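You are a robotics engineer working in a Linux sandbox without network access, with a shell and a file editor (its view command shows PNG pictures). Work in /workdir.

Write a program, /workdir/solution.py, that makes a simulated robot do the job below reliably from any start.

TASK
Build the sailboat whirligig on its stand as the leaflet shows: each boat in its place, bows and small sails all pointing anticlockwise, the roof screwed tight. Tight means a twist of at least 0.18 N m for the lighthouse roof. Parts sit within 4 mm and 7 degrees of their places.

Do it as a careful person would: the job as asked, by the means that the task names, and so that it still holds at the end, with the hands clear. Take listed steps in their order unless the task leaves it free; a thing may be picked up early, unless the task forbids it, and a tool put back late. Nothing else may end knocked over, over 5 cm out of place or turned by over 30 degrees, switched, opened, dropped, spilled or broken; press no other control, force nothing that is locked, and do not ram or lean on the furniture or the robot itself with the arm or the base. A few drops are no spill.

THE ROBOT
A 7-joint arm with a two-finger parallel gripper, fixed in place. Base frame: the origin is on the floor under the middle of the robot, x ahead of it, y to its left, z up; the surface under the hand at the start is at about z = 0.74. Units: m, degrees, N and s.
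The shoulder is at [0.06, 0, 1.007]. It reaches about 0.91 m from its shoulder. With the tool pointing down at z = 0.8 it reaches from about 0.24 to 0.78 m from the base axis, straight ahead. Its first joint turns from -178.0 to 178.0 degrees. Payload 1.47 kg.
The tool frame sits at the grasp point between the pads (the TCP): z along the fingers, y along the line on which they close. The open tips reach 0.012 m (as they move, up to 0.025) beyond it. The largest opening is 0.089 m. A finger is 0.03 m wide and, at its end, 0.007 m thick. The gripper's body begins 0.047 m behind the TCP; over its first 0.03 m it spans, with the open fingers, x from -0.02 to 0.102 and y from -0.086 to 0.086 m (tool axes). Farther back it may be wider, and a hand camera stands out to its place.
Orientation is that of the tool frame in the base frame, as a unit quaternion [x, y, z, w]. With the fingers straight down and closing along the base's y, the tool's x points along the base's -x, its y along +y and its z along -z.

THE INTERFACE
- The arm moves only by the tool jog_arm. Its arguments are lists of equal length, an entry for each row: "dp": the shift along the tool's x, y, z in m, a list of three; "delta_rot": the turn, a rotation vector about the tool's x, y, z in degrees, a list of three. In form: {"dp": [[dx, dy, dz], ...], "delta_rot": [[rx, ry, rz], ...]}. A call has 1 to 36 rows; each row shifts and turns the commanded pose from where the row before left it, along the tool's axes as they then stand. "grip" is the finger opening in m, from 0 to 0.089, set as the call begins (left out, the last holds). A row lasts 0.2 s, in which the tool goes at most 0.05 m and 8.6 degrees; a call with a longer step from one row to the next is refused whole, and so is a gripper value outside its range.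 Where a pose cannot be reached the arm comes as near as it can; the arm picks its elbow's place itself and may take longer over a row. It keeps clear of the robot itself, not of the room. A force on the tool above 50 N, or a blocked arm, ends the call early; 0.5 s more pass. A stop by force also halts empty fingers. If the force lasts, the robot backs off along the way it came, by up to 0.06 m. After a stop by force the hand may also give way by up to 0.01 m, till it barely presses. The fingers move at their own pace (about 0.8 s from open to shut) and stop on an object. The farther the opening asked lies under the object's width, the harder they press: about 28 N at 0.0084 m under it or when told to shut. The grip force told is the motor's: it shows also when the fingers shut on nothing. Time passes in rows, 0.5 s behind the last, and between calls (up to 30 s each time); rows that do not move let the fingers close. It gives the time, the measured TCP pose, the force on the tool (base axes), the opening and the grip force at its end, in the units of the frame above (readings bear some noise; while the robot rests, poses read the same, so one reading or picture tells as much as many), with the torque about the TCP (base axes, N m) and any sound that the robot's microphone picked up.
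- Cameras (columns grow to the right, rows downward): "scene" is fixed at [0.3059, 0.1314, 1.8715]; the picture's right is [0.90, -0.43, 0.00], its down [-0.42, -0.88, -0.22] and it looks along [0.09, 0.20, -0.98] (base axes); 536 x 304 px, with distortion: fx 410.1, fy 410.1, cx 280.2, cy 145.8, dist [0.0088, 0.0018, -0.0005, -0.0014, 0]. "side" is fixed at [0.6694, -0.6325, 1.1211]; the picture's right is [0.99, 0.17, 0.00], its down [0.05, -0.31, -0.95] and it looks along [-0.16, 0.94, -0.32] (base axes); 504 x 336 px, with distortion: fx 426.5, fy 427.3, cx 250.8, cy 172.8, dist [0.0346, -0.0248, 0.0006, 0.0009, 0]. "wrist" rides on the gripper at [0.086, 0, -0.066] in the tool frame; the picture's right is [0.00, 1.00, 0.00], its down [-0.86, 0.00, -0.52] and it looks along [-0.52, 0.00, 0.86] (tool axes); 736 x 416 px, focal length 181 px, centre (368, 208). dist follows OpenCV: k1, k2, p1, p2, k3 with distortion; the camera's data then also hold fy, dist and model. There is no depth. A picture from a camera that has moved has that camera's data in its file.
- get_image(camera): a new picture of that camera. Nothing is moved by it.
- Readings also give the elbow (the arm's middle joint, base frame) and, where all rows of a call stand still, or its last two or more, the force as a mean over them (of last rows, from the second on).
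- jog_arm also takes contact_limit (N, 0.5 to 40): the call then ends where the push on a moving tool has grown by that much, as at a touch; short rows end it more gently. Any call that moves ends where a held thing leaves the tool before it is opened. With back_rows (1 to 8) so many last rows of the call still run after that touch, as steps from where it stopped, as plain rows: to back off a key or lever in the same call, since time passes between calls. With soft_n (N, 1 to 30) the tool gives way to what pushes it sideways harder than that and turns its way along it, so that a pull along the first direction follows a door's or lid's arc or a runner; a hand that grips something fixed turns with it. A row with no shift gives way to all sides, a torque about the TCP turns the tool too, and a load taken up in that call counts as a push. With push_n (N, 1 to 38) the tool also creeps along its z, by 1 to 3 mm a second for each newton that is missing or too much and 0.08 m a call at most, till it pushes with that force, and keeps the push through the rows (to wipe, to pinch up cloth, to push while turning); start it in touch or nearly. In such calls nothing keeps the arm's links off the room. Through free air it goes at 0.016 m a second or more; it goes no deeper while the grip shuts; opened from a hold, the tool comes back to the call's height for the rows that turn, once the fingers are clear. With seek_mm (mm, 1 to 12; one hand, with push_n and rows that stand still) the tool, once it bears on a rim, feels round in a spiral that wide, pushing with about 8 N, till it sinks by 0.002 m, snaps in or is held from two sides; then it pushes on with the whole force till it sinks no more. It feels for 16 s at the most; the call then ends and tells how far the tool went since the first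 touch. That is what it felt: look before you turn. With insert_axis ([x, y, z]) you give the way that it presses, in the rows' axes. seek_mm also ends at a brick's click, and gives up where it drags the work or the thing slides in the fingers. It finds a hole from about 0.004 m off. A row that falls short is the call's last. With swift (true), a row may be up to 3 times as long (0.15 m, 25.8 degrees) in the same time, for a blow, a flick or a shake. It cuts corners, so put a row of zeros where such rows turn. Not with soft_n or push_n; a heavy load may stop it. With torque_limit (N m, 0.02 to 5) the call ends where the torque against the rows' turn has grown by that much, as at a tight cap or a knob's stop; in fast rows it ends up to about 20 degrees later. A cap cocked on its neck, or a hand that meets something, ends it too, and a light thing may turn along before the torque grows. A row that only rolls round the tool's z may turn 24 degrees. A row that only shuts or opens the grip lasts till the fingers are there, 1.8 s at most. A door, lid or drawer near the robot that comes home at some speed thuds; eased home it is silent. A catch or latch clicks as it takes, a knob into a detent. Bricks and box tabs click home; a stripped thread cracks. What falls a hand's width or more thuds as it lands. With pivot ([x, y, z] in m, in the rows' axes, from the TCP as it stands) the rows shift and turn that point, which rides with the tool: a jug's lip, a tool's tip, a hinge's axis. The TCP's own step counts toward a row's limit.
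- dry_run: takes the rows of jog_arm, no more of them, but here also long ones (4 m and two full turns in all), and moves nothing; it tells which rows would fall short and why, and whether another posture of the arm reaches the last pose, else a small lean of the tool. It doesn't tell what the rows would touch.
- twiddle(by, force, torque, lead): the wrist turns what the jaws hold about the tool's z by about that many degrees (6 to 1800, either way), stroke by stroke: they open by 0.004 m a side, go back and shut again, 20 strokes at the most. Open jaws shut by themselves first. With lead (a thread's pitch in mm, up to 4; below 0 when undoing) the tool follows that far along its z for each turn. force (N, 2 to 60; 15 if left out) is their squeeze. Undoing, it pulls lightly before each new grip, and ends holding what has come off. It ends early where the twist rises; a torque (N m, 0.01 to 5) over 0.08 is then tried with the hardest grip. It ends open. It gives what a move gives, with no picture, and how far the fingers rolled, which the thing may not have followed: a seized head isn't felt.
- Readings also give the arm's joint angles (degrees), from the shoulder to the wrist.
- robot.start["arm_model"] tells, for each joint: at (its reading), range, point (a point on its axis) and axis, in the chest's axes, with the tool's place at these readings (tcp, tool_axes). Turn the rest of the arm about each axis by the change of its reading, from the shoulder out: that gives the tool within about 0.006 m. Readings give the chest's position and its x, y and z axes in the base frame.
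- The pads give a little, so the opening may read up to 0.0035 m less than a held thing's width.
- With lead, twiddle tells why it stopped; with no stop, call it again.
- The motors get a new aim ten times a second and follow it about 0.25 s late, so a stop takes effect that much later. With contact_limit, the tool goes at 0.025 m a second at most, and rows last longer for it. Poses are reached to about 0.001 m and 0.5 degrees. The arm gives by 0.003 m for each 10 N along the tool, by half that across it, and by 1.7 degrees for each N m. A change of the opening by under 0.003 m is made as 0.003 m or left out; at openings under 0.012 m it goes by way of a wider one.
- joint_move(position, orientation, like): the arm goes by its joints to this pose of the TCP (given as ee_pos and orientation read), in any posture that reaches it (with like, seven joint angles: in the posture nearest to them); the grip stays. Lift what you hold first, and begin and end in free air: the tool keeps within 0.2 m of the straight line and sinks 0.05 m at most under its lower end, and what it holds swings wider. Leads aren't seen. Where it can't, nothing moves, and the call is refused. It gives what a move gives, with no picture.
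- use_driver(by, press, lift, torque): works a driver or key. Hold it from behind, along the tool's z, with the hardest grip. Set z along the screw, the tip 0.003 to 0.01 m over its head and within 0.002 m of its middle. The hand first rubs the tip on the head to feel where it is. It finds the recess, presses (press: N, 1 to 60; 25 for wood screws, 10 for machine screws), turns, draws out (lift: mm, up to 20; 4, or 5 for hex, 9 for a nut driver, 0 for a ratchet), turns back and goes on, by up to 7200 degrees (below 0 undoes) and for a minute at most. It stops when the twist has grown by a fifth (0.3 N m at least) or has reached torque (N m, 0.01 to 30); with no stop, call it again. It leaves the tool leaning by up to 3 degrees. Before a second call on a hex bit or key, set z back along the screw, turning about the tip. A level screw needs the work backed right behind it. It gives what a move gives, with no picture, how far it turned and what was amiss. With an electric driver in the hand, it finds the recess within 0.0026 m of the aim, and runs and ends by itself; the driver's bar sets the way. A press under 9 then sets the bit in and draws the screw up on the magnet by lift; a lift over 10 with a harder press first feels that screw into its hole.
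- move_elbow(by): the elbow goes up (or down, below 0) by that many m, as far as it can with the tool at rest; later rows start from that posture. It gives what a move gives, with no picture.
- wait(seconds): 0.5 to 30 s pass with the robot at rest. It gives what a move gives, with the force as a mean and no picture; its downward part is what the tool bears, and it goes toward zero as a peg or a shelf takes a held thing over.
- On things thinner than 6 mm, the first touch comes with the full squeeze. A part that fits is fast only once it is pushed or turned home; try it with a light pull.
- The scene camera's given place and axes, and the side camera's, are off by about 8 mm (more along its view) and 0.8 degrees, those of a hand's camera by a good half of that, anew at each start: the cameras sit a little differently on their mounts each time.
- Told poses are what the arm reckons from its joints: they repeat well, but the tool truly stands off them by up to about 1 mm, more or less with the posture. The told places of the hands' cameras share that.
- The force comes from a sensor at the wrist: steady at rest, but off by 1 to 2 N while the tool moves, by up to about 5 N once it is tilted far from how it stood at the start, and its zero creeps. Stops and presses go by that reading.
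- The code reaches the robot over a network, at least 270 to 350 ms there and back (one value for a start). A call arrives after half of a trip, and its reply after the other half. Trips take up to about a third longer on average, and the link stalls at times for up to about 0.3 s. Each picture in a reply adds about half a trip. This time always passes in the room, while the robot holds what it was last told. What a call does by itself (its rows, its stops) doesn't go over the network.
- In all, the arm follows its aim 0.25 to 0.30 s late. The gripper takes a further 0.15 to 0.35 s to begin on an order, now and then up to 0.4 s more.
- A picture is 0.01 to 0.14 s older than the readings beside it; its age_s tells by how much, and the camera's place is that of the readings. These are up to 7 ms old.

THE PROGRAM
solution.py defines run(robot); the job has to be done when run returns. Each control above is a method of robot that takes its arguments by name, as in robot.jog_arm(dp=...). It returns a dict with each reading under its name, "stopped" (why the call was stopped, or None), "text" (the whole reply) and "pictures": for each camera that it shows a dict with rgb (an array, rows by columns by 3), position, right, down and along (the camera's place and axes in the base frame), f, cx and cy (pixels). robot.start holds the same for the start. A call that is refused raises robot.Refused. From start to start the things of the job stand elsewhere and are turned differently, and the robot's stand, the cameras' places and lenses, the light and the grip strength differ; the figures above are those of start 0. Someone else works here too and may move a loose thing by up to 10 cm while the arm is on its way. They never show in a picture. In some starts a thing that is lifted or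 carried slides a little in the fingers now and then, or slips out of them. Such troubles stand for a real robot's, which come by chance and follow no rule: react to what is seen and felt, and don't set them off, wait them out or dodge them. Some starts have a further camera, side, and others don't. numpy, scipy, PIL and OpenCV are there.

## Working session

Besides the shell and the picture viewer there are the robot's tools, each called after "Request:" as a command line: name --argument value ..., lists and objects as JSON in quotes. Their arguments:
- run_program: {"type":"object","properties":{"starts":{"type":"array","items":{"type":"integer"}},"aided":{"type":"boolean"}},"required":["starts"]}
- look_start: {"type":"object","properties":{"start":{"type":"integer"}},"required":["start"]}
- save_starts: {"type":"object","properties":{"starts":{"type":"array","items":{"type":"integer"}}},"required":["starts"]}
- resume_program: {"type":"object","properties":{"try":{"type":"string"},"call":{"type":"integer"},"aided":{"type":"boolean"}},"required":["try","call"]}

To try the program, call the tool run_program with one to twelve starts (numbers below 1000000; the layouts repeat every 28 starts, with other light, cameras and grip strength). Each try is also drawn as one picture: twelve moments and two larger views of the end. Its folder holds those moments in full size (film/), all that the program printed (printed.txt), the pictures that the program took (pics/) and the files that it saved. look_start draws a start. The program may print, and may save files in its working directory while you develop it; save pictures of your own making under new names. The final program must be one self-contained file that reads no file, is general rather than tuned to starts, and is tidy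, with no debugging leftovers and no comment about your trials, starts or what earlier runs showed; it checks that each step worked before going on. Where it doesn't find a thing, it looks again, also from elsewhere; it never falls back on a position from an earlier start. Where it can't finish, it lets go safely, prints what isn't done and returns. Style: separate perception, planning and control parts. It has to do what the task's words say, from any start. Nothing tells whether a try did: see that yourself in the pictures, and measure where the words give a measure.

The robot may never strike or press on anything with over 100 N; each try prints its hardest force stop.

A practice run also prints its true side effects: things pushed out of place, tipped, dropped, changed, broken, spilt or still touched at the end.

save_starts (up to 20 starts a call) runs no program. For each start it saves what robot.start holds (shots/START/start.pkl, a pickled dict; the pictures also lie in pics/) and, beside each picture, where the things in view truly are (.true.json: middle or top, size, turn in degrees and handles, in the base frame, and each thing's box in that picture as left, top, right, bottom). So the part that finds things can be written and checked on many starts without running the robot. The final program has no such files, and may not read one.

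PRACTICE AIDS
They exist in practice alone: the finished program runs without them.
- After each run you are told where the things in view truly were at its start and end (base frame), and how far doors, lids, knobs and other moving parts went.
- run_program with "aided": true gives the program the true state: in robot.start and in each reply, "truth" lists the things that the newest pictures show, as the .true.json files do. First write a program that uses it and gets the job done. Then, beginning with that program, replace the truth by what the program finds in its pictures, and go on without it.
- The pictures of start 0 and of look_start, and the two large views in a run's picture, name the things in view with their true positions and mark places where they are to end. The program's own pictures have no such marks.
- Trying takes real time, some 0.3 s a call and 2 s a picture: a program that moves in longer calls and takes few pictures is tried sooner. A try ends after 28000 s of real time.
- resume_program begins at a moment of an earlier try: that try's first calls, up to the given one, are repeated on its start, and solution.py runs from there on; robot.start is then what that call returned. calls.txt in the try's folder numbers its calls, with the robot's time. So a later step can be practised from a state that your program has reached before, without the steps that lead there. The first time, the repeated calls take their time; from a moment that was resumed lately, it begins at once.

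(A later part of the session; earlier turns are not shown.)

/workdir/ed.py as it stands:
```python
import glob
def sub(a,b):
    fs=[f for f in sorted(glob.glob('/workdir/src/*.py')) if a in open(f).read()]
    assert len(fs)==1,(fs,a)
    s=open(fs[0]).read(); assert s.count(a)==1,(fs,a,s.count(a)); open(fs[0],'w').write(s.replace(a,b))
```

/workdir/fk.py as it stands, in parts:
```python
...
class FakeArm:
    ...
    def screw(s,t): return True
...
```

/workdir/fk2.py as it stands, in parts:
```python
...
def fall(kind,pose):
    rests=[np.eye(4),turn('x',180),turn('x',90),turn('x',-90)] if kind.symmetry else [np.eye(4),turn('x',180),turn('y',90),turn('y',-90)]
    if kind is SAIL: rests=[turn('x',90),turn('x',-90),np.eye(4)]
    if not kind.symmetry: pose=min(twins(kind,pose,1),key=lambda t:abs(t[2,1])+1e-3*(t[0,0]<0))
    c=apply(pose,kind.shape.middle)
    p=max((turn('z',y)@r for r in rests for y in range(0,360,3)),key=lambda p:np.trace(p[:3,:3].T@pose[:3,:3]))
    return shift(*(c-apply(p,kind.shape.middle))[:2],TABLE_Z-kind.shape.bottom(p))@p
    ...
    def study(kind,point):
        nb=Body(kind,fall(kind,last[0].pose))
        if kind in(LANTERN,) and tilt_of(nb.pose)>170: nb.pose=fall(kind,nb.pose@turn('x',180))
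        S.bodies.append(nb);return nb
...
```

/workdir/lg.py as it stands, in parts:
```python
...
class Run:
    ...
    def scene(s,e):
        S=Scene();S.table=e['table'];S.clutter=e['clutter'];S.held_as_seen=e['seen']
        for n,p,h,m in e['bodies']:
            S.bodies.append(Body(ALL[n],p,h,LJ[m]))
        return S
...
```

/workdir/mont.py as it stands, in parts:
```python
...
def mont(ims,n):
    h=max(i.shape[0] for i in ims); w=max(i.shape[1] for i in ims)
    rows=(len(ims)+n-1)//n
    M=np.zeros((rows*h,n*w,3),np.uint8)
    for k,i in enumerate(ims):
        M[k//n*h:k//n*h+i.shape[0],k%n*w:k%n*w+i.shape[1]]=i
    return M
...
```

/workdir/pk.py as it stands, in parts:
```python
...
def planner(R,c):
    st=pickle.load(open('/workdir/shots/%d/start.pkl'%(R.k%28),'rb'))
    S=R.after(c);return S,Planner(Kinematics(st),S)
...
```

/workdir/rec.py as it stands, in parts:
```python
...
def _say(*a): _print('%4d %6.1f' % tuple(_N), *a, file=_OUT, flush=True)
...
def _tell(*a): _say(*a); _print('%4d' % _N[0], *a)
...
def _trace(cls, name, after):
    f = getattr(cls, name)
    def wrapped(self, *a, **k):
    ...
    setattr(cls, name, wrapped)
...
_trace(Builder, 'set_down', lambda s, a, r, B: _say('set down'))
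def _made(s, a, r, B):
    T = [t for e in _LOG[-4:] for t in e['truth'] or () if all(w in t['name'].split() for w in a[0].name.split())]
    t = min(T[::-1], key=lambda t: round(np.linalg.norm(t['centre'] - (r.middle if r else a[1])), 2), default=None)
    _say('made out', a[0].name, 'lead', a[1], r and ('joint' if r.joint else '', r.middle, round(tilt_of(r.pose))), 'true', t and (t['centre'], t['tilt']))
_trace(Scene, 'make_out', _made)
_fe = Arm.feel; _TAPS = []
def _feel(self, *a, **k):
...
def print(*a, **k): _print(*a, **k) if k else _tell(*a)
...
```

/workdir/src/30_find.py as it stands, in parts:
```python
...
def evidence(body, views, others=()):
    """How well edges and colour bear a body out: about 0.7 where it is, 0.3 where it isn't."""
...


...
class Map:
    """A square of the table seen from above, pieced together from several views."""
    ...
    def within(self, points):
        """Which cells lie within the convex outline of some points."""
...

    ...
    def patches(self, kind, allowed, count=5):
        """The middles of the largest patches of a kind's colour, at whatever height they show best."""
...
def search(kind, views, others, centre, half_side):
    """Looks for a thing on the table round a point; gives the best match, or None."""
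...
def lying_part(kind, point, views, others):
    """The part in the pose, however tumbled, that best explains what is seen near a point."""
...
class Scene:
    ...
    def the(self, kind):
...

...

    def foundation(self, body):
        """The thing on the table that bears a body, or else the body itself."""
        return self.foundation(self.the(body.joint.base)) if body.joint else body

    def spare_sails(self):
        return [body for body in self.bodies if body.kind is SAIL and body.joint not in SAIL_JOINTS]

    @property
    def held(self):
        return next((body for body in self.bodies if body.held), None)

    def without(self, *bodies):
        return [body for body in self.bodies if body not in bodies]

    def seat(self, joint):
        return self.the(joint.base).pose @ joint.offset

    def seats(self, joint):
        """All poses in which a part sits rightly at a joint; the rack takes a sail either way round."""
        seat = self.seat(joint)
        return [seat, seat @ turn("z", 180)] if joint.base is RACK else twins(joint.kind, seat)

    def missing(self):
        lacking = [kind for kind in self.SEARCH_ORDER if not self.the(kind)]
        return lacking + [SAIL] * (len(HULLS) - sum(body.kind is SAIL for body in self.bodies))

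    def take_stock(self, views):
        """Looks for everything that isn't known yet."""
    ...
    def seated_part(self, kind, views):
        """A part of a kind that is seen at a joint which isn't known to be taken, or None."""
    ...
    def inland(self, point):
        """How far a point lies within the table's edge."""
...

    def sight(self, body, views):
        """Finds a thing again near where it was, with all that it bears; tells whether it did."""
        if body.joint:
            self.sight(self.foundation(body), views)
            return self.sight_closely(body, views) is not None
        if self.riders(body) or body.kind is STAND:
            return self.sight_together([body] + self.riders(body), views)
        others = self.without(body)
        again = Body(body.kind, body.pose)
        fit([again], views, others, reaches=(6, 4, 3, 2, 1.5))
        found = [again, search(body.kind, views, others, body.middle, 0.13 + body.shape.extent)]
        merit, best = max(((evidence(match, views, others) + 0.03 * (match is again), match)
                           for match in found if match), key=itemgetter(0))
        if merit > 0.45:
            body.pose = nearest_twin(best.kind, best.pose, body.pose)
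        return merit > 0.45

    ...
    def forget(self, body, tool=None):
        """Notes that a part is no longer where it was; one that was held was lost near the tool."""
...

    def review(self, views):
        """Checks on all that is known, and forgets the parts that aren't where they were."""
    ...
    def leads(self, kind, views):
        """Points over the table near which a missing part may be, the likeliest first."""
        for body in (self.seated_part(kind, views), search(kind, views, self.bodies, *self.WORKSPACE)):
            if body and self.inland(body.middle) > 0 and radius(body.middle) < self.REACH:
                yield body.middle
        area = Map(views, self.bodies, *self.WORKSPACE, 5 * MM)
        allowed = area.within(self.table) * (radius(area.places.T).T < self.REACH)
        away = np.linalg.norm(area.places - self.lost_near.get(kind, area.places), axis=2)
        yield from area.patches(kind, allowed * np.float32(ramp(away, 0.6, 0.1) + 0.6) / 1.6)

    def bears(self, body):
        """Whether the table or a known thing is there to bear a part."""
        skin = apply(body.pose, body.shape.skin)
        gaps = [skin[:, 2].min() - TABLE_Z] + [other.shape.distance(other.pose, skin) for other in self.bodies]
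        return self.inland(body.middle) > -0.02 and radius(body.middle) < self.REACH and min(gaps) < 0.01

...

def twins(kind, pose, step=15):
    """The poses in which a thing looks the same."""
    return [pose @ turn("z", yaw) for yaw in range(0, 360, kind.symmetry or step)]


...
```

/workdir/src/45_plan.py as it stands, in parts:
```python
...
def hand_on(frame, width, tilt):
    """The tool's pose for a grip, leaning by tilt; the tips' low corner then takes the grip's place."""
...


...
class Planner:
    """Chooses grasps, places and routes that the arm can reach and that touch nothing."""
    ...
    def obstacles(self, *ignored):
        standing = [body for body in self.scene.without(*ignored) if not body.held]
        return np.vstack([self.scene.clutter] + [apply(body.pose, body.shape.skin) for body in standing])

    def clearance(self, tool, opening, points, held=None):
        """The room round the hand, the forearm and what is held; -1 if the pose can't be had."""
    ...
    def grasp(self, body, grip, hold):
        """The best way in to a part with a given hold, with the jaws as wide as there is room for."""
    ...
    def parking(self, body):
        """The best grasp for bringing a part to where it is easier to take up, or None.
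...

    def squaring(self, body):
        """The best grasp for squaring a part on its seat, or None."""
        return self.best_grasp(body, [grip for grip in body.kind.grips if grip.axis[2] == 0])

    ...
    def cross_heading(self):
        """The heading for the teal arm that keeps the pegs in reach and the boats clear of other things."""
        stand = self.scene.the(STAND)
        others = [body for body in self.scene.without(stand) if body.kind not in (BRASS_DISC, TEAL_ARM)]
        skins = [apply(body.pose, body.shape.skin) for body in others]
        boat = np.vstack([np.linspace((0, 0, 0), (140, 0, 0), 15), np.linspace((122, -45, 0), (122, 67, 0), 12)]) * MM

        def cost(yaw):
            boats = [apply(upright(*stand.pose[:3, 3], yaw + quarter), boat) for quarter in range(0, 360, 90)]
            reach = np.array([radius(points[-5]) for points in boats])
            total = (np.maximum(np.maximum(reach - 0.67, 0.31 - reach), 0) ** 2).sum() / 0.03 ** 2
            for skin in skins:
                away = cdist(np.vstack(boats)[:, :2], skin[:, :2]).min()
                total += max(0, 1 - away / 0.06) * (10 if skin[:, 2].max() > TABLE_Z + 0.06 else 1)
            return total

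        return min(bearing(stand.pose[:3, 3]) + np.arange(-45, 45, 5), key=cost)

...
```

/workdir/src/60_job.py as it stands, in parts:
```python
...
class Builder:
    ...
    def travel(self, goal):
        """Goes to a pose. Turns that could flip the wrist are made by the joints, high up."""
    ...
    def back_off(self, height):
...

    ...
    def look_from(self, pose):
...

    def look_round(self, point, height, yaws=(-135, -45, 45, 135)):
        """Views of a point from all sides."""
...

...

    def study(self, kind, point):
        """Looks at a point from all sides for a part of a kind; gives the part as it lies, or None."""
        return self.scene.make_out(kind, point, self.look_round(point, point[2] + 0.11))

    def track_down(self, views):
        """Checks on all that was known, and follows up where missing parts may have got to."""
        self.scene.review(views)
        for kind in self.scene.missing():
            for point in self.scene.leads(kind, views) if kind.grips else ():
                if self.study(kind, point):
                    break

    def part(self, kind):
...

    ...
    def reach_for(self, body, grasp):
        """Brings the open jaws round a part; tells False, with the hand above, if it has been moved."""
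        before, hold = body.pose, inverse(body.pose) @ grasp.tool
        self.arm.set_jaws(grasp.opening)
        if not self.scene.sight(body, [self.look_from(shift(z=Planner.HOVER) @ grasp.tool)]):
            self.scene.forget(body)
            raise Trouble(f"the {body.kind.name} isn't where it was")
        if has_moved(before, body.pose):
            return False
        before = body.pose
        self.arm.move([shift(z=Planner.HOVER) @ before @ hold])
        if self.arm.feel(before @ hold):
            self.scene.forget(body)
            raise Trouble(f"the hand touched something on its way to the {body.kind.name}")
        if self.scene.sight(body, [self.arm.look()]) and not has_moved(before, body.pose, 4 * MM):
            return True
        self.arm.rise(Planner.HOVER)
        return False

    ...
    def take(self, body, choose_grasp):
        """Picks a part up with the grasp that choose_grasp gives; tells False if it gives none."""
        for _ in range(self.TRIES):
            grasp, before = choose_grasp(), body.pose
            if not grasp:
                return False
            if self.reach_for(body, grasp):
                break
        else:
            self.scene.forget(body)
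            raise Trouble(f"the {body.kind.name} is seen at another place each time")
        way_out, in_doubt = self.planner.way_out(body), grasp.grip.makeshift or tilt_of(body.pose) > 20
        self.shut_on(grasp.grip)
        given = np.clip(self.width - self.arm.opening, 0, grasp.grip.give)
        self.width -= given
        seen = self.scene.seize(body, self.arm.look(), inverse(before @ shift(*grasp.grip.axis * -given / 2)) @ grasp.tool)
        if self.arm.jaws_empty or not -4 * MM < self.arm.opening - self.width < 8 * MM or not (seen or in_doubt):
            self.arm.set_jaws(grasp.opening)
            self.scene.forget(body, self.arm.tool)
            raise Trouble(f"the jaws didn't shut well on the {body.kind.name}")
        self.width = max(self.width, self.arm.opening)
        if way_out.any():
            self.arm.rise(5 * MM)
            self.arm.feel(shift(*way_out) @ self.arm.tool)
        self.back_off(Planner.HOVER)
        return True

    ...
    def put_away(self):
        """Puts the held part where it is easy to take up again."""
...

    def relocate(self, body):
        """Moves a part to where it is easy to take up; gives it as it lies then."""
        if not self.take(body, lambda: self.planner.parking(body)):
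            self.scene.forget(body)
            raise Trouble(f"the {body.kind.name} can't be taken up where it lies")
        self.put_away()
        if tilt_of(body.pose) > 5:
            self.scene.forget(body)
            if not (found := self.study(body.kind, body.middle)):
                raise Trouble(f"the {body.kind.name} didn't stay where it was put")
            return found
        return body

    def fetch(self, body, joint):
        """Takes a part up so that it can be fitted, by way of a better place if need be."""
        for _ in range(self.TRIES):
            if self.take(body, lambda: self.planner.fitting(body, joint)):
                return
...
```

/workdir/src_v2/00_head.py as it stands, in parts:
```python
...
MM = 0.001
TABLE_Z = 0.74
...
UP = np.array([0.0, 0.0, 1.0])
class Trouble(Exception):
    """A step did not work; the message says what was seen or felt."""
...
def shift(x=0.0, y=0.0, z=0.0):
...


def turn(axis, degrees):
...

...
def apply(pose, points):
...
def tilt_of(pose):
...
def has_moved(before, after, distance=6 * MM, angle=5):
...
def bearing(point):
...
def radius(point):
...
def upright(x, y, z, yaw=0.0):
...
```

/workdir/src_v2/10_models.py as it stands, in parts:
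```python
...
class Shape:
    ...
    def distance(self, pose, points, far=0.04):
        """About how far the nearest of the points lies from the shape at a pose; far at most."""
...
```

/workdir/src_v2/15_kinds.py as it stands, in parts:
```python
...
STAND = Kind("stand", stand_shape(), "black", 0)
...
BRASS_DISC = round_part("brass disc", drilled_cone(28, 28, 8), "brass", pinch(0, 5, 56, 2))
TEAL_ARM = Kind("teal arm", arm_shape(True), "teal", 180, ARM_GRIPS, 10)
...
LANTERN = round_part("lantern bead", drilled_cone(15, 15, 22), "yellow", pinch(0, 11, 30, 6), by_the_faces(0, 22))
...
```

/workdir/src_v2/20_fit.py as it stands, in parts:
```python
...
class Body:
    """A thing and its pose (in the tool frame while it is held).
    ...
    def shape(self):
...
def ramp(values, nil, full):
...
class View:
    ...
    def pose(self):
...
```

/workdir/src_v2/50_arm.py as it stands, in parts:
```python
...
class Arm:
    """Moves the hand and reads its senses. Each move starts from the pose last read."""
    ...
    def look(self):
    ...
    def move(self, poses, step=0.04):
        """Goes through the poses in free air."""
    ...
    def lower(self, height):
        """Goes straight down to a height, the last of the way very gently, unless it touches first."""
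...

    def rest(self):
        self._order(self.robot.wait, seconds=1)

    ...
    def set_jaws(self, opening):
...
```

```bash
cd /workdir && export OMP_NUM_THREADS=1 OPENBLAS_NUM_THREADS=1; python3 - <<'E'
from ed import sub
# --- perception
sub('''    @property
    def middle(self):
        return apply(self.pose, self.shape.middle)

    def pose_in''','''    @property
    def middle(self):
        return apply(self.pose, self.shape.middle)

    @property
    def skin(self):
        return apply(self.pose, self.shape.skin)

    @property
    def tumbled(self):
        return tilt_of(self.pose) > 5

    def pose_in''')
sub('''        for body in (self.seated_part(kind, views), search(kind, views, self.bodies, *self.WORKSPACE)):
            if body and self.inland(body.middle) > 0 and radius(body.middle) < self.REACH:
                yield body.middle
        area = Map(views, self.bodies, *self.WORKSPACE, 5 * MM)
        allowed = area.within(self.table) * (radius(area.places.T).T < self.REACH)
        away = np.linalg.norm(area.places - self.lost_near.get(kind, area.places), axis=2)
        yield from area.patches(kind, allowed * np.float32(ramp(away, 0.6, 0.1) + 0.6) / 1.6)
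''','''        for body in (self.seated_part(kind, views), search(kind, views, self.bodies, *self.WORKSPACE)):
            if body and self.may_lie(body):
                yield body.middle
        area = Map(views, self.bodies, *self.WORKSPACE, 5 * MM)
        allowed = area.within(self.table) * (radius(area.places.T).T < self.REACH)
        away = np.linalg.norm(area.places - self.lost_near.get(kind, area.places), axis=2)
        yield from area.patches(kind, allowed * np.float32(ramp(away, 0.6, 0.1) + 0.6) / 1.6)
''')
s=open('src/30_find.py').read()
a=s.index('    def bears(self, body):');b=s.index('def twins(')
s=s[:a]+'''    def may_lie(self, body):
        """Whether a part is within reach, and the table or a known thing is there to bear it."""
        gaps = [body.skin[:, 2].min() - TABLE_Z] + [other.shape.distance(other.pose, body.skin) for other in self.bodies]
        return self.inland(body.middle) > -0.02 and radius(body.middle) < self.REACH and min(gaps) < 0.01

    def make_out(self, kind, point, views):
        """Finds out from close views how a part near a point sits or lies; gives the evidence and the part."""
        self.sight(self.the(STAND), views)
        found = [self.seated_part(kind, views), lying_part(kind, point, views, self.bodies)]
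        return max(((evidence(body, views, self.bodies) + 0.1 * bool(body.joint), body)
                    for body in found if body and self.may_lie(body)), key=itemgetter(0), default=(0.0, None))

    def add(self, body):
        """Notes a part that has been found again; what lies there is no clutter."""
        self.bodies.append(body)
        self.clutter = self.clutter[cdist(self.clutter[:, :2], body.skin[:, :2]).min(1) > 0.025]


'''+s[b:]
open('src/30_find.py','w').write(s)
sub('''        found = [again, search(body.kind, views, others, body.middle, 0.13 + body.shape.extent)]
''','''        found = [again, not body.tumbled and search(body.kind, views, others, body.middle, 0.13 + body.shape.extent)]
''')
# --- planning
sub('''[apply(body.pose, body.shape.skin) for body in standing])''','''[body.skin for body in standing])''')
sub('''        others = [body for body in self.scene.without(stand) if body.kind not in (BRASS_DISC, TEAL_ARM)]
        skins = [apply(body.pose, body.shape.skin) for body in others]
''','''        skins = [body.skin for body in self.scene.without(stand) if body.kind not in (BRASS_DISC, TEAL_ARM)]
''')
sub('''    def squaring(self, body):''','''    def dragging(self, body):
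        """For a part that no grasp gets at: where the shut tips press on it and where they drag it to; or None."""
        points, skin = self.obstacles(body), body.skin

        def gain(step):
            rooms = [body.shape.distance(shift(*share * step) @ body.pose, points, 0.1) for share in (0.2, 0.5, 1)]
            goal = body.middle + step
            return np.dot(rooms, (5, 2, 1)) - abs(radius(goal) - 0.5) + 10 * min(self.scene.inland(goal) - 0.07, 0)

        steps = sorted((0.08 * turn("z", yaw)[:3, 0] for yaw in range(0, 360, 30)), key=gain, reverse=True)
        spots = np.random.default_rng(0).choice(skin, 12)
        tops = [max(skin[near], key=itemgetter(2)) for near in cdist(spots[:, :2], skin[:, :2]) < 0.015]
        tops.sort(key=lambda top: np.linalg.norm(top - skin.mean(0)))
        for step, tilt, top, yaw in product(steps[:4], (0, 20, 35, 48), tops, (0, 45, -45, 90, -90, 135, -135, 180)):
            tool = hand_on(upright(*top, bearing(top) + yaw), 0.0, tilt)
            if all(self.clearance(shift(*share * step + rise * UP) @ tool, 0.0, points) > 5 * MM
                   for rise, share in product((0, 0.03, self.HOVER), (0, 0.5, 1))):
                return tool, step
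        return None

    def squaring(self, body):''')
# --- control
sub('''    def rest(self):''','''    def drag(self, pose, step):
        """Goes down to a pose till the tips press lightly on something, and then sideways by a step."""
        self.lower(pose[2, 3] - 2 * MM)
        pressing = shift(z=-MM) @ self.tool
        self.move([pressing, shift(*step) @ pressing], step=8 * MM)

    def rest(self):''')
# --- job
sub('''    def study(self, kind, point):
        """Looks at a point from all sides for a part of a kind; gives the part as it lies, or None."""
        return self.scene.make_out(kind, point, self.look_round(point, point[2] + 0.11))

    def track_down(self, views):
        """Checks on all that was known, and follows up where missing parts may have got to."""
        self.scene.review(views)
        for kind in self.scene.missing():
            for point in self.scene.leads(kind, views) if kind.grips else ():
                if self.study(kind, point):
                    break
''','''    def study(self, kind, points):
        """Looks at points from all sides till a part is plain to see; gives the likeliest part, or None."""
        merit, best = 0.5, None
        for point in points:
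            found = self.scene.make_out(kind, point, self.look_round(point, point[2] + 0.11))
            merit, best = max((merit, best), found, key=itemgetter(0))
            if merit > 0.62:
                break
        if best:
            self.scene.add(best)
        return best

    def examine(self, body):
        """Finds out anew how a part lies; gives it."""
        self.scene.forget(body)
        if not (found := self.study(body.kind, [body.middle])):
            raise Trouble(f"the {body.kind.name} isn't where it was")
        return found

    def track_down(self, views):
        """Checks on all that was known, and follows up where missing parts may have got to."""
        self.scene.review(views)
        for kind in self.scene.missing():
            if kind.grips:
                self.study(kind, self.scene.leads(kind, views))
''')
sub('''        if not self.scene.sight(body, [self.look_from(shift(z=Planner.HOVER) @ grasp.tool)]):
''','''        if not (self.scene.sight(body, [self.look_from(shift(z=Planner.HOVER) @ grasp.tool)]) or body.tumbled):
''')
sub('''        if self.scene.sight(body, [self.arm.look()]) and not has_moved(before, body.pose, 4 * MM):''',
'''        if (self.scene.sight(body, [self.arm.look()]) or body.tumbled) and not has_moved(before, body.pose, 4 * MM):''')
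sub('''grasp.grip.makeshift or tilt_of(body.pose) > 20''','''grasp.grip.makeshift or body.tumbled''')
sub('''        if not self.take(body, lambda: self.planner.parking(body)):
            self.scene.forget(body)
            raise Trouble(f"the {body.kind.name} can't be taken up where it lies")
        self.put_away()
        if tilt_of(body.pose) > 5:
            self.scene.forget(body)
            if not (found := self.study(body.kind, body.middle)):
                raise Trouble(f"the {body.kind.name} didn't stay where it was put")
            return found
        return body

    def fetch(self, body, joint):
        """Takes a part up so that it can be fitted, by way of a better place if need be."""
        for _ in range(self.TRIES):
''','''        if self.take(body, lambda: self.planner.parking(body)):
            self.put_away()
            return self.examine(body) if body.tumbled else body
        self.drag(body)
        return self.examine(body)

    def drag(self, body):
        """Draws a part out into the open with the fingertips."""
        if not (plan := self.planner.dragging(body)):
            self.scene.forget(body)
            raise Trouble(f"the {body.kind.name} can't be got at where it lies")
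        tool, step = plan
        self.arm.set_jaws(0.0)
        self.travel(shift(z=Planner.HOVER) @ tool)
        self.arm.drag(tool, step)
        body.pose = shift(*step) @ body.pose
        self.back_off(Planner.HOVER)

    def fetch(self, body, joint):
        """Takes a part up so that it can be fitted, by way of a better place if need be."""
        if body.tumbled:
            body = self.examine(body)
        for _ in range(self.TRIES + 1):
''')
E
sed -i 's/S.bears(/S.may_lie(/' *.py
python3 - <<'E'
import re
s=open('/workdir/rec.py').read()
s=s.replace("def _made(s, a, r, B):\n","def _made(s, a, r, B):\n    m, r = r\n").replace("_say('made out', a[0].name, 'lead', a[1], r and","_say('made out', a[0].name, 'lead', a[1], '%.2f' % m, r and")
s=s.replace("_fe = Arm.feel;","_trace(Planner, 'dragging', lambda s, a, r, B: _tell('drag', a[0].kind.name, a[0].middle, round(tilt_of(a[0].pose)), r and (r[0][:3, 3], round(180 - tilt_of(r[0])), r[1])))\n_trace(Arm, 'drag', lambda s, a, r, B: _say('dragged F', _LAST['force'], s.tool[:3, 3]))\n_fe = Arm.feel;")
open('/workdir/rec.py','w').write(s)
E
cat > /tmp/e.py <<'E'
from pk import *
ims=[]
for r,c in (('024_start13',569),('024_start16',818),('024_start8',387),('024_start27',1138)):
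    R=Run(r);S,P=planner(R,c)
    for b in S.bodies:
        if b.tumbled:
            t=time.time();g=P.dragging(b);print(r,c,b.middle,round(tilt_of(b.pose)),g and (g[1],round(180-tilt_of(g[0]))),'%.1fs'%(time.time()-t))
            ims.append(top(S,[(g[0],0),(shift(*g[1])@g[0],0)] if g else [],b.middle,0.25,400))
cv2.imwrite('v/a.png',mont(ims,3))
E
PYTHONPATH=. python3 /tmp/e.py; cat fk2.py | head -70
```

```text
# rehearsal of the recovery of dropped parts (planning only)
from fk import *
def built(b,upto):
    S=b.scene;st=S.the(STAND);st.pose=upright(*st.pose[:3,3],b.planner.cross_heading())
    for j in LEAFLET_JOINTS[:upto]:
        body=S.spare_sails()[0] if j.kind is SAIL else S.the(j.kind)
        body.joint=None;body.pose=S.seat(j);body.joint=j;body.checked=True
    b.roof_tight=True
def fall(kind,pose):
    rests=[np.eye(4),turn('x',180),turn('x',90),turn('x',-90)] if kind.symmetry else [np.eye(4),turn('x',180),turn('y',90),turn('y',-90)]
    if kind is SAIL: rests=[turn('x',90),turn('x',-90),np.eye(4)]
    if not kind.symmetry: pose=min(twins(kind,pose,1),key=lambda t:abs(t[2,1])+1e-3*(t[0,0]<0))
    c=apply(pose,kind.shape.middle)
    p=max((turn('z',y)@r for r in rests for y in range(0,360,3)),key=lambda p:np.trace(p[:3,:3].T@pose[:3,:3]))
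    return shift(*(c-apply(p,kind.shape.middle))[:2],TABLE_Z-kind.shape.bottom(p))@p
def go(a):
    k,seed,what=a;t0=time.time();b=builder(k);rng=np.random.default_rng(seed+1000*k);S=b.scene
    n=12+rng.integers(4) if what=='sail' else int(rng.choice([1,2,3,4,6,8,9,10,11]));built(b,n);j=LEAFLET_JOINTS[n]
    body=S.spare_sails()[0] if j.kind is SAIL else S.the(j.kind);src=body.middle;dst=S.seat(j)[:3,3];body.joint=None;pts=b.planner.obstacles(body)
    for _ in range(300):
        u=rng.choice([0,0,0,0.3*rng.random(),rng.random()]);c=src*(1-u)+dst*u+rng.normal(0,0.05,3)
        r=turn('x',rng.choice([90,-90])) if what=='sail' else turn('x',rng.choice([90,-90,180])) if what=='tumble' else np.eye(4)
        p=turn('z',rng.uniform(0,360))@r;body.pose=fall(body.kind,shift(*c)@p@shift(*-body.shape.middle))
        if body.shape.distance(body.pose,pts)>0.001 and S.inland(c)>0.05: break
    P0=body.pose;info='%s u%.1f r%.2f stand %.2f t%.0f'%(body.kind.name,u,radius(body.middle),gap(shift(*body.middle),S.the(STAND).pose),tilt_of(P0))
    sd=b.set_down;last=[]
    def set_down(): last[:]=[S.held];sd();b.notes.append('down t%.0f'%tilt_of(last[0].pose))
    b.set_down=set_down
    def study(kind,point):
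        nb=Body(kind,fall(kind,last[0].pose))
        if kind in(LANTERN,) and tilt_of(nb.pose)>170: nb.pose=fall(kind,nb.pose@turn('x',180))
        S.bodies.append(nb);return nb
    b.study=study;ok='OK'
    try: b.mount(j,body)
    except Trouble as e: ok='FAIL '+str(e)
    except Exception as e: import traceback;ok='EXC '+repr(e)
    return '%d/%d %s %s %s T%.0f'%(k,seed,ok,info,b.notes,time.time()-t0)
if __name__=='__main__':
    what=sys.argv[1];A=[(k,s,what) for s in range(int(sys.argv[2])) for k in range(28)]
    with Pool(2) as p:
        for o in p.imap(go,A): print(o,flush=True)Traceback (most recent call last):
  File "/tmp/e.py", line 1, in <module>
    from pk import *
  File "/workdir/pk.py", line 1, in <module>
    from lg import *
  File "/workdir/lg.py", line 1, in <module>
    from dv import *
  File "/workdir/dv.py", line 1, in <module>
    import glob,pickle,cv2,numpy as np
ModuleNotFoundError: No module named 'cv2'
```

View /workdir/v/a.png

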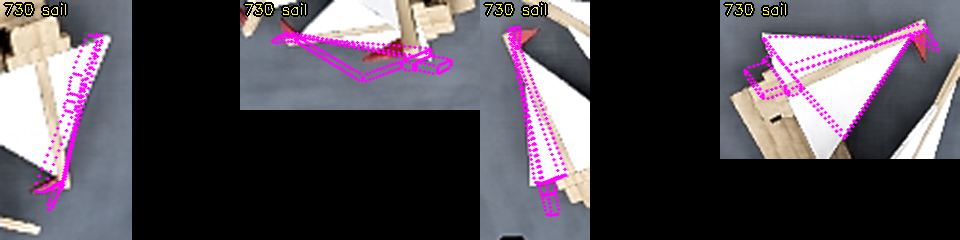

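```bash
cd /workdir && export OMP_NUM_THREADS=1 OPENBLAS_NUM_THREADS=1; python3 /tmp/e.py 2>&1 | tail; cat fk.py | head -60
```

```text
024_start13 569 [0.489  0.4645 0.7645] 107 (array([0.  , 0.08, 0.  ]), 0) 0.2s
024_start16 818 [0.3319 0.1157 0.7744] 107 (array([0.04  , 0.0693, 0.    ]), 0) 0.1s
024_start8 387 [ 0.7418 -0.1474  0.7589] 104 (array([-0.04  , -0.0693,  0.    ]), 0) 0.1s
024_start27 1138 [0.2111 0.5347 0.7427] 90 (array([-0.0693, -0.04  ,  0.    ]), 0) 0.1s
024_start27 1138 [0.0166 0.7142 0.7434] 90 None 6.1s
024_start27 1138 [-0.0083  0.6741  0.7458] 92 (array([-0.04  , -0.0693,  0.    ]), 0) 0.1s
# planning-only rehearsal on true layouts
from sv import *
import tr
R0=Run('020_start4');TABLE=R0.L[-1]['table']
class FakeArm:
    def __init__(s,b): s.b=b;s.tool=survey_pose(0,0.42);s.opening=0.088;s.camera=HandCamera();s.angles=np.zeros(7)
    def move(s,poses,step=0):
        for p in poses:
            if s.b.kinematics.solve(p) is None: s.b.notes.append('unreach r%.2f z%.2f'%(radius(p[:3,3]),p[2,3]));break
        if poses: s.tool=poses[-1]
    def rise(s,h): s.move([shift(z=h)@s.tool])
    def feel(s,p,*a,**k): s.move([p]);return False
    def set_jaws(s,o): s.opening=o if o>s.b.width or not s.b.width else s.b.width
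    def raise_elbow(s): pass
    def rest(s): pass
    jaws_empty=False;contorted=False
    def set_posture(s,t,a): s.tool=t;return True
    def lower(s,h): s.move([shift(z=h-s.tool[2,3])@s.tool])
    def look(s):
        v=type('V',(),{})();v.tool=s.tool;return v
    def work_down(s,h): s.move([shift(z=h-s.tool[2,3])@s.tool])
    def screw(s,t): return True
class FakeScene(Scene):
    def sight(s,b,v): return True
    def sight_seat(s,j,v): return s.seat(j)
    def sight_held(s,v): return True
    def sight_mounted(s,b,v): return -0.005 if b.kind is ROOF else 0
    def pose_in_hand(s,st,v,p): return 1,st[0]
    def review(s,v): pass
def scene_of(k):
    T=list(tr.truth(k).values());S=FakeScene();B=true_bodies(T);S.table=TABLE
    sails=[b for b in B if b.kind is SAIL];S.bodies=[b for b in B if b.kind is not SAIL]
    c=np.mean([b.pose[:3,3] for b in sails],0);S.bodies.append(Body(RACK,upright(c[0],c[1],TABLE_Z,heading(sails[0].pose)-90)))
    S.bodies+=[Body(SAIL,S.seat(j),joint=j) for j in RACK_JOINTS]
    S.bodies.append(Body(LEAFLET,upright(1.5,0,TABLE_Z)))
    for b in S.bodies:
        if b.kind is not SAIL: b.pose[2,3]=TABLE_Z
    return S,len(sails)
def builder(k):
    b=Builder.__new__(Builder);b.notes=[];b.scene,n=scene_of(k);b.width=0
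    b.kinematics=Kinematics(pickle.load(open('shots/%d/start.pkl'%k,'rb')));b.planner=Planner(b.kinematics,b.scene);b.arm=FakeArm(b)
    if n!=4: b.notes.append('sails %d'%n)
    if not b.scene.the(ROOF):
        r=Body(ROOF,inverse(hand_on(grip_frame(ROOF.grips[0],upright(0,0,TABLE_Z)),0.04,0)),held=True);b.scene.bodies.append(r)
        r.pose=b.planner.free_spot(0.04,shift(.4,-.3))@r.pose;r.held=False
    b.roof_tight=False
    rel=b.relocate
    def relocate(body): b.notes.append('reloc '+body.kind.name);return rel(body)
    b.relocate=relocate
    sz=b.scene.seize
    def seize(body,view,hold):
        t=180-tilt_of(view.tool)
        if t>25 or b.width==0.026: b.notes.append('%s t%.0f%s'%(body.kind.name[:7],t,'E'*(b.width==0.026)))
        return sz(body,view,hold)
    b.scene.seize=seize
    return b
def go(k):
    t0=time.time();b=builder(k)
    try: b.assemble();b.withdraw()
    except Trouble as e: b.notes.append('TROUBLE '+repr(e))
```

View /workdir/v/a.png

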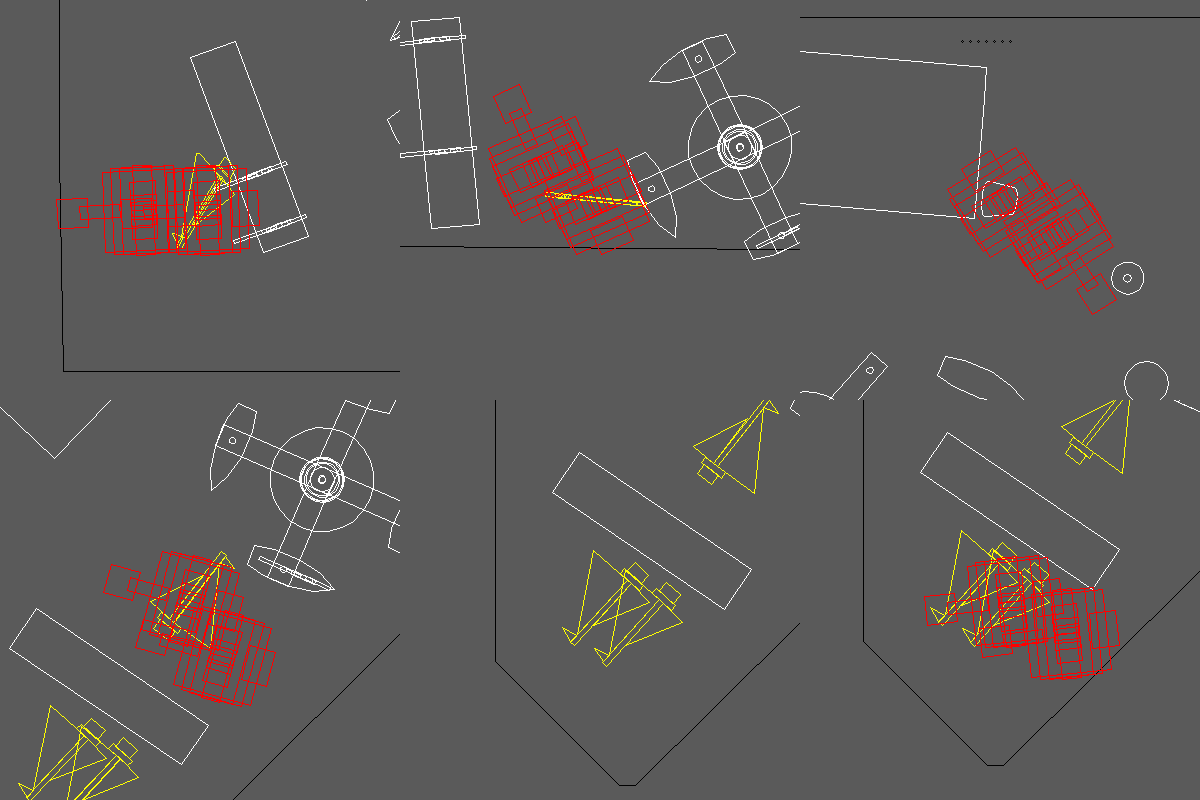

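```bash
cd /workdir && export OMP_NUM_THREADS=1 OPENBLAS_NUM_THREADS=1; python3 - <<'E'
s=open('fk.py').read()
s=s.replace("    def screw(s,t): return True\n","    def screw(s,t): return True\n    def drag(s,p,step): s.move([p,shift(*step)@p]);s.b.notes.append('DRAG')\n")
open('fk.py','w').write(s)
s=open('fk2.py').read()
a=s.index("    def study(kind,point):");b=s.index("    try: b.mount")
s=s[:a]+'''    def examine(body):
        kind=body.kind;S.forget(body);nb=Body(kind,fall(kind,body.pose))
        if kind in(LANTERN,) and tilt_of(nb.pose)>170: nb.pose=fall(kind,nb.pose@turn('x',180))
        S.bodies.append(nb);return nb
    b.examine=examine;ok='OK'
'''+s[b:]
open('fk2.py','w').write(s)
E
(python3 fk.py > /tmp/fk.txt 2>&1; python3 fk2.py sail 2 > /tmp/fk_s.txt 2>&1; python3 fk2.py tumble 2 > /tmp/fk_t.txt 2>&1) ; cut -c1-150 /tmp/fk.txt | grep -i "troub\|reloc\|unreach\|error"; grep -c OK /tmp/fk_s.txt /tmp/fk_t.txt; grep -hv " OK " /tmp/fk_s.txt /tmp/fk_t.txt | cut -c1-260
```

```text
0 ['reloc black tower piece', 'EXC lf.arm.look(), inverse(before @ shift(*grasp.grip.axis * -given / 2)) @ grasp.tool)\n  File "/workdir/fk.py", line 
1 ['reloc green hull'] T15
2 ['reloc brass disc', 'reloc black tower piece'] T22
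3 ['reloc green hull', 'reloc black tower piece', 'EXC lf.arm.look(), inverse(before @ shift(*grasp.grip.axis * -given / 2)) @ grasp.tool)\n  File "/w
5 ['reloc red hull', 'reloc teal arm'] T20
7 ['reloc green hull', 'reloc blue hull'] T17
8 ['reloc green hull'] T14
9 ['reloc brass disc', 'EXC lf.arm.look(), inverse(before @ shift(*grasp.grip.axis * -given / 2)) @ grasp.tool)\n  File "/workdir/fk.py", line 54, in 
10 ['reloc orange hull'] T17
11 ['reloc brass disc', 'reloc white tower piece', 'EXC lf.arm.look(), inverse(before @ shift(*grasp.grip.axis * -given / 2)) @ grasp.tool)\n  File "/
13 ['reloc brass disc', 'EXC lf.arm.look(), inverse(before @ shift(*grasp.grip.axis * -given / 2)) @ grasp.tool)\n  File "/workdir/fk.py", line 54, in
15 ['reloc green hull'] T10
16 ['reloc black tower piece', 'EXC lf.arm.look(), inverse(before @ shift(*grasp.grip.axis * -given / 2)) @ grasp.tool)\n  File "/workdir/fk.py", line
17 ['reloc red hull', 'reloc orange hull', 'EXC lf.arm.look(), inverse(before @ shift(*grasp.grip.axis * -given / 2)) @ grasp.tool)\n  File "/workdir/
18 ['reloc lantern bead', 'EXC lf.arm.look(), inverse(before @ shift(*grasp.grip.axis * -given / 2)) @ grasp.tool)\n  File "/workdir/fk.py", line 54, 
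19 ['reloc gallery disc'] T15
20 ['reloc gallery disc', 'reloc lantern bead', 'EXC lf.arm.look(), inverse(before @ shift(*grasp.grip.axis * -given / 2)) @ grasp.tool)\n  File "/wor
21 ['reloc brass disc', 'EXC lf.arm.look(), inverse(before @ shift(*grasp.grip.axis * -given / 2)) @ grasp.tool)\n  File "/workdir/fk.py", line 54, in
22 ['reloc black tower piece', 'EXC lf.arm.look(), inverse(before @ shift(*grasp.grip.axis * -given / 2)) @ grasp.tool)\n  File "/workdir/fk.py", line
23 ['reloc green hull', 'EXC lf.arm.look(), inverse(before @ shift(*grasp.grip.axis * -given / 2)) @ grasp.tool)\n  File "/workdir/fk.py", line 54, in
24 ['reloc lantern bead', 'reloc green hull'] T20
25 ['reloc black tower piece'] T17
27 ['reloc red hull', 'reloc black tower piece', 'EXC lf.arm.look(), inverse(before @ shift(*grasp.grip.axis * -given / 2)) @ grasp.tool)\n  File "/wo
/tmp/fk_s.txt:0
/tmp/fk_t.txt:30
0/0 EXC TypeError("can't multiply sequence by non-int of type 'numpy.bool'") sail u0.9 r0.60 stand 0.17 t90 ['reloc sail', 'down t90', 'reloc sail'] T2
1/0 EXC TypeError("can't multiply sequence by non-int of type 'numpy.bool'") sail u0.0 r0.75 stand 0.47 t90 ['reloc sail'] T1
2/0 EXC TypeError("can't multiply sequence by non-int of type 'numpy.bool'") sail u0.0 r0.65 stand 0.41 t90 ['reloc sail'] T1
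3/0 EXC TypeError("can't multiply sequence by non-int of type 'numpy.bool'") sail u0.4 r0.39 stand 0.18 t90 ['reloc sail', 'down t90', 'reloc sail'] T3
4/0 EXC TypeError("can't multiply sequence by non-int of type 'numpy.bool'") sail u0.4 r0.45 stand 0.16 t90 ['reloc sail', 'down t90'] T3
5/0 EXC TypeError("can't multiply sequence by non-int of type 'numpy.bool'") sail u0.0 r0.61 stand 0.30 t90 ['reloc sail'] T3
6/0 EXC TypeError("can't multiply sequence by non-int of type 'numpy.bool'") sail u0.3 r0.44 stand 0.19 t90 ['reloc sail'] T1
7/0 EXC TypeError("can't multiply sequence by non-int of type 'numpy.bool'") sail u0.9 r0.46 stand 0.17 t90 ['reloc sail', 'down t90', 'reloc sail'] T1
8/0 EXC TypeError("can't multiply sequence by non-int of type 'numpy.bool'") sail u0.0 r0.56 stand 0.24 t90 ['reloc sail'] T1
9/0 EXC TypeError("can't multiply sequence by non-int of type 'numpy.bool'") sail u1.0 r0.28 stand 0.18 t90 ['reloc sail'] T1
10/0 EXC TypeError("can't multiply sequence by non-int of type 'numpy.bool'") sail u0.0 r0.69 stand 0.31 t90 ['reloc sail'] T1
11/0 EXC TypeError("can't multiply sequence by non-int of type 'numpy.bool'") sail u0.8 r0.47 stand 0.19 t90 ['reloc sail'] T2
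12/0 EXC TypeError("can't multiply sequence by non-int of type 'numpy.bool'") sail u0.6 r0.61 stand 0.15 t90 ['reloc sail', 'down t90', 'reloc sail'] T2
13/0 EXC TypeError("can't multiply sequence by non-int of type 'numpy.bool'") sail u0.0 r0.56 stand 0.39 t90 ['reloc sail'] T1
14/0 EXC TypeError("can't multiply sequence by non-int of type 'numpy.bool'") sail u0.0 r0.69 stand 0.40 t90 ['reloc sail', 'down t90', 'reloc sail'] T4
15/0 EXC TypeError("can't multiply sequence by non-int of type 'numpy.bool'") sail u0.0 r0.69 stand 0.36 t90 ['reloc sail'] T1
16/0 EXC TypeError("can't multiply sequence by non-int of type 'numpy.bool'") sail u0.2 r0.46 stand 0.28 t90 ['reloc sail'] T1
17/0 EXC TypeError("can't multiply sequence by non-int of type 'numpy.bool'") sail u0.0 r0.80 stand 0.51 t90 ['reloc sail', 'DRAG', 'reloc sail'] T2
18/0 EXC TypeError("can't multiply sequence by non-int of type 'numpy.bool'") sail u0.3 r0.64 stand 0.20 t90 ['reloc sail', 'unreach r0.69 z0.77', 'down t90', 'reloc sail'] T3
19/0 EXC TypeError("can't multiply sequence by non-int of type 'numpy.bool'") sail u0.2 r0.65 stand 0.31 t90 ['reloc sail'] T1
20/0 FAIL the sail can't be got at where it lies sail u0.9 r0.68 stand 0.12 t90 ['reloc sail'] T7
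21/0 EXC TypeError("can't multiply sequence by non-int of type 'numpy.bool'") sail u0.9 r0.36 stand 0.25 t90 ['reloc sail'] T1
22/0 EXC TypeError("can't multiply sequence by non-int of type 'numpy.bool'") sail u0.0 r0.75 stand 0.38 t90 ['reloc sail', 'DRAG', 'reloc sail', 'DRAG', 'reloc sail'] T13
23/0 EXC TypeError("can't multiply sequence by non-int of type 'numpy.bool'") sail u0.8 r0.64 stand 0.17 t90 ['reloc sail'] T1
24/0 EXC TypeError("can't multiply sequence by non-int of type 'numpy.bool'") sail u0.0 r0.60 stand 0.44 t90 ['reloc sail', 'down t90', 'reloc sail'] T2
25/0 EXC TypeError("can't multiply sequence by non-int of type 'numpy.bool'") sail u1.0 r0.40 stand 0.14 t90 ['reloc sail'] T1
26/0 EXC TypeError("can't multiply sequence by non-int of type 'numpy.bool'") sail u0.8 r0.61 stand 0.20 t90 ['reloc sail', 'down t90', 'reloc sail'] T5
27/0 EXC TypeError("can't multiply sequence by non-int of type 'numpy.bool'") sail u0.9 r0.63 stand 0.19 t90 ['reloc sail'] T1
0/1 EXC TypeError("can't multiply sequence by non-int of type 'numpy.bool'") sail u0.0 r0.64 stand 0.35 t90 ['reloc sail', 'down t90'] T5
1/1 EXC TypeError("can't multiply sequence by non-int of type 'numpy.bool'") sail u0.0 r0.56 stand 0.51 t90 [] T1
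2/1 EXC TypeError("can't multiply sequence by non-int of type 'numpy.bool'") sail u0.6 r0.75 stand 0.28 t90 ['reloc sail', 'down t90', 'reloc sail'] T3
3/1 EXC TypeError("can't multiply sequence by non-int of type 'numpy.bool'") sail u0.8 r0.64 stand 0.17 t90 ['reloc sail', 'unreach r0.73 z0.77', 'down t90', 'reloc sail'] T9
4/1 EXC TypeError("can't multiply sequence by non-int of type 'numpy.bool'") sail u0.0 r0.64 stand 0.44 t90 ['reloc sail'] T1
5/1 EXC TypeError("can't multiply sequence by non-int of type 'numpy.bool'") sail u0.7 r0.61 stand 0.15 t90 ['reloc sail'] T1
6/1 EXC TypeError("can't multiply sequence by non-int of type 'numpy.bool'") sail u0.5 r0.34 stand 0.18 t90 ['reloc sail', 'DRAG', 'reloc sail', 'DRAG', 'reloc sail'] T5
7/1 EXC TypeError("can't multiply sequence by non-int of type 'numpy.bool'") sail u0.2 r0.59 stand 0.25 t90 ['reloc sail', 'down t90'] T2
8/1 EXC TypeError("can't multiply sequence by non-int of type 'numpy.bool'") sail u0.0 r0.70 stand 0.46 t90 ['reloc sail'] T1
9/1 EXC TypeError("can't multiply sequence by non-int of type 'numpy.bool'") sail u1.0 r0.56 stand 0.22 t90 ['reloc sail', 'down t90', 'reloc sail'] T4
10/1 EXC TypeError("can't multiply sequence by non-int of type 'numpy.bool'") sail u0.0 r0.51 stand 0.20 t90 ['reloc sail', 'down t90', 'reloc sail'] T3
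11/1 EXC TypeError("can't multiply sequence by non-int of type 'numpy.bool'") sail u0.8 r0.53 stand 0.18 t90 [] T1
12/1 EXC TypeError("can't multiply sequence by non-int of type 'numpy.bool'") sail u0.7 r0.40 stand 0.11 t90 ['reloc sail'] T2
13/1 EXC TypeError("can't multiply sequence by non-int of type 'numpy.bool'") sail u0.0 r0.71 stand 0.42 t90 ['reloc sail', 'down t90', 'reloc sail'] T2
14/1 EXC TypeError("can't multiply sequence by non-int of type 'numpy.bool'") sail u0.5 r0.54 stand 0.21 t90 ['reloc sail'] T1
15/1 EXC TypeError("can't multiply sequence by non-int of type 'numpy.bool'") sail u0.8 r0.49 stand 0.27 t90 ['reloc sail'] T1
16/1 EXC TypeError("can't multiply sequence by non-int of type 'numpy.bool'") sail u0.0 r0.61 stand 0.50 t90 ['reloc sail'] T0
17/1 EXC TypeError("can't multiply sequence by non-int of type 'numpy.bool'") sail u0.5 r0.71 stand 0.35 t90 ['reloc sail'] T1
18/1 EXC TypeError("can't multiply sequence by non-int of type 'numpy.bool'") sail u0.5 r0.58 stand 0.16 t90 ['reloc sail'] T1
19/1 EXC TypeError("can't multiply sequence by non-int of type 'numpy.bool'") sail u0.5 r0.42 stand 0.21 t90 ['reloc sail'] T1
20/1 EXC TypeError("can't multiply sequence by non-int of type 'numpy.bool'") sail u0.3 r0.52 stand 0.14 t90 ['reloc sail', 'down t90', 'reloc sail'] T4
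21/1 FAIL the sail can't be got at where it lies sail u0.8 r0.65 stand 0.13 t90 ['reloc sail'] T6
22/1 EXC TypeError("can't multiply sequence by non-int of type 'numpy.bool'") sail u0.5 r0.56 stand 0.15 t90 ['reloc sail', 'unreach r0.64 z0.77', 'down t90'] T21
23/1 EXC TypeError("can't multiply sequence by non-int of type 'numpy.bool'") sail u1.0 r0.66 stand 0.13 t90 ['reloc sail', 'DRAG', 'reloc sail'] T3
24/1 EXC TypeError("can't multiply sequence by non-int of type 'numpy.bool'") sail u0.2 r0.35 stand 0.21 t90 ['reloc sail'] T1
25/1 EXC TypeError("can't multiply sequence by non-int of type 'numpy.bool'") sail u0.7 r0.44 stand 0.17 t90 ['reloc sail'] T1
26/1 EXC TypeError("can't multiply sequence by non-int of type 'numpy.bool'") sail u0.0 r0.50 stand 0.45 t90 ['reloc sail'] T1
27/1 EXC TypeError("can't multiply sequence by non-int of type 'numpy.bool'") sail u0.8 r0.60 stand 0.12 t90 ['reloc sail', 'unreach r0.67 z0.77', 'down t90', 'reloc sail'] T3
7/0 EXC TypeError("can't multiply sequence by non-int of type 'numpy.bool'") blue hull u0.0 r0.79 stand 0.53 t90 ['reloc blue hull'] T1
8/0 EXC TypeError("can't multiply sequence by non-int of type 'numpy.bool'") white arm u0.2 r0.53 stand 0.18 t180 ['reloc white arm'] T1
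15/0 FAIL the teal arm can't be brought to its place teal arm u0.0 r0.38 stand 0.26 t90 ['reloc teal arm', 'down t90', 'reloc teal arm', 'down t90', 'reloc teal arm', 'down t90', 'reloc teal arm', 'down t90', 'reloc teal arm', 'down t90'] T11
16/0 FAIL the black tower piece can't be got at where it lies black tower piece u0.0 r0.90 stand 0.60 t90 ['reloc black tower piece'] T6
17/0 EXC TypeError("can't multiply sequence by non-int of type 'numpy.bool'") white tower piece u0.0 r0.63 stand 0.27 t180 ['reloc white tower piece'] T1
21/0 FAIL there is no clear way for the hand red hull u0.3 r0.44 stand 0.11 t90 ['reloc red hull', 'DRAG', 'reloc red hull'] T4
22/0 EXC TypeError("can't multiply sequence by non-int of type 'numpy.bool'") white tower piece u0.0 r0.61 stand 0.28 t180 ['reloc white tower piece'] T0
23/0 EXC TypeError("can't multiply sequence by non-int of type 'numpy.bool'") white tower piece u0.3 r0.69 stand 0.21 t180 ['reloc white tower piece'] T0
24/0 EXC TypeError("can't multiply sequence by non-int of type 'numpy.bool'") white tower piece u0.0 r0.52 stand 0.21 t90 ['reloc white tower piece'] T0
25/0 EXC TypeError("can't multiply sequence by non-int of type 'numpy.bool'") white tower piece u0.2 r0.36 stand 0.30 t90 ['reloc white tower piece'] T1
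27/0 EXC TypeError("can't multiply sequence by non-int of type 'numpy.bool'") teal arm u0.9 r0.39 stand 0.10 t180 ['reloc teal arm'] T3
0/1 EXC TypeError("can't multiply sequence by non-int of type 'numpy.bool'") lantern bead u0.0 r0.59 stand 0.29 t90 ['reloc lantern bead'] T0
2/1 EXC TypeError("can't multiply sequence by non-int of type 'numpy.bool'") teal arm u0.0 r0.43 stand 0.11 t180 ['reloc teal arm'] T2
5/1 EXC TypeError("can't multiply sequence by non-int of type 'numpy.bool'") white arm u0.3 r0.56 stand 0.10 t180 ['reloc white arm'] T1
6/1 EXC TypeError("can't multiply sequence by non-int of type 'numpy.bool'") green hull u0.5 r0.46 stand 0.33 t180 ['reloc green hull'] T1
8/1 EXC TypeError("can't multiply sequence by non-int of type 'numpy.bool'") white tower piece u0.0 r0.56 stand 0.20 t90 ['reloc white tower piece'] T1
9/1 EXC TypeError("can't multiply sequence by non-int of type 'numpy.bool'") white tower piece u0.2 r0.64 stand 0.39 t90 ['reloc white tower piece'] T0
10/1 EXC TypeError("can't multiply sequence by non-int of type 'numpy.bool'") lantern bead u0.0 r0.77 stand 0.58 t90 ['reloc lantern bead'] T0
15/1 EXC TypeError("can't multiply sequence by non-int of type 'numpy.bool'") lantern bead u0.0 r0.73 stand 0.31 t90 ['reloc lantern bead'] T0
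17/1 EXC TypeError("can't multiply sequence by non-int of type 'numpy.bool'") white arm u0.0 r0.54 stand 0.31 t180 ['reloc white arm'] T2
19/1 EXC TypeError("can't multiply sequence by non-int of type 'numpy.bool'") black tower piece u0.5 r0.40 stand 0.23 t180 ['reloc black tower piece'] T1
20/1 EXC TypeError("can't multiply sequence by non-int of type 'numpy.bool'") blue hull u0.0 r0.60 stand 0.40 t180 ['reloc blue hull'] T1
22/1 EXC TypeError("can't multiply sequence by non-int of type 'numpy.bool'") black tower piece u0.0 r0.82 stand 0.47 t90 ['reloc black tower piece'] T1
23/1 EXC TypeError("can't multiply sequence by non-int of type 'numpy.bool'") black tower piece u0.0 r0.44 stand 0.33 t180 ['reloc black tower piece'] T0
24/1 EXC TypeError("can't multiply sequence by non-int of type 'numpy.bool'") lantern bead u0.0 r0.84 stand 0.59 t90 ['reloc lantern bead'] T1
25/1 EXC TypeError("can't multiply sequence by non-int of type 'numpy.bool'") white tower piece u0.1 r0.50 stand 0.41 t90 ['reloc white tower piece'] T0
```

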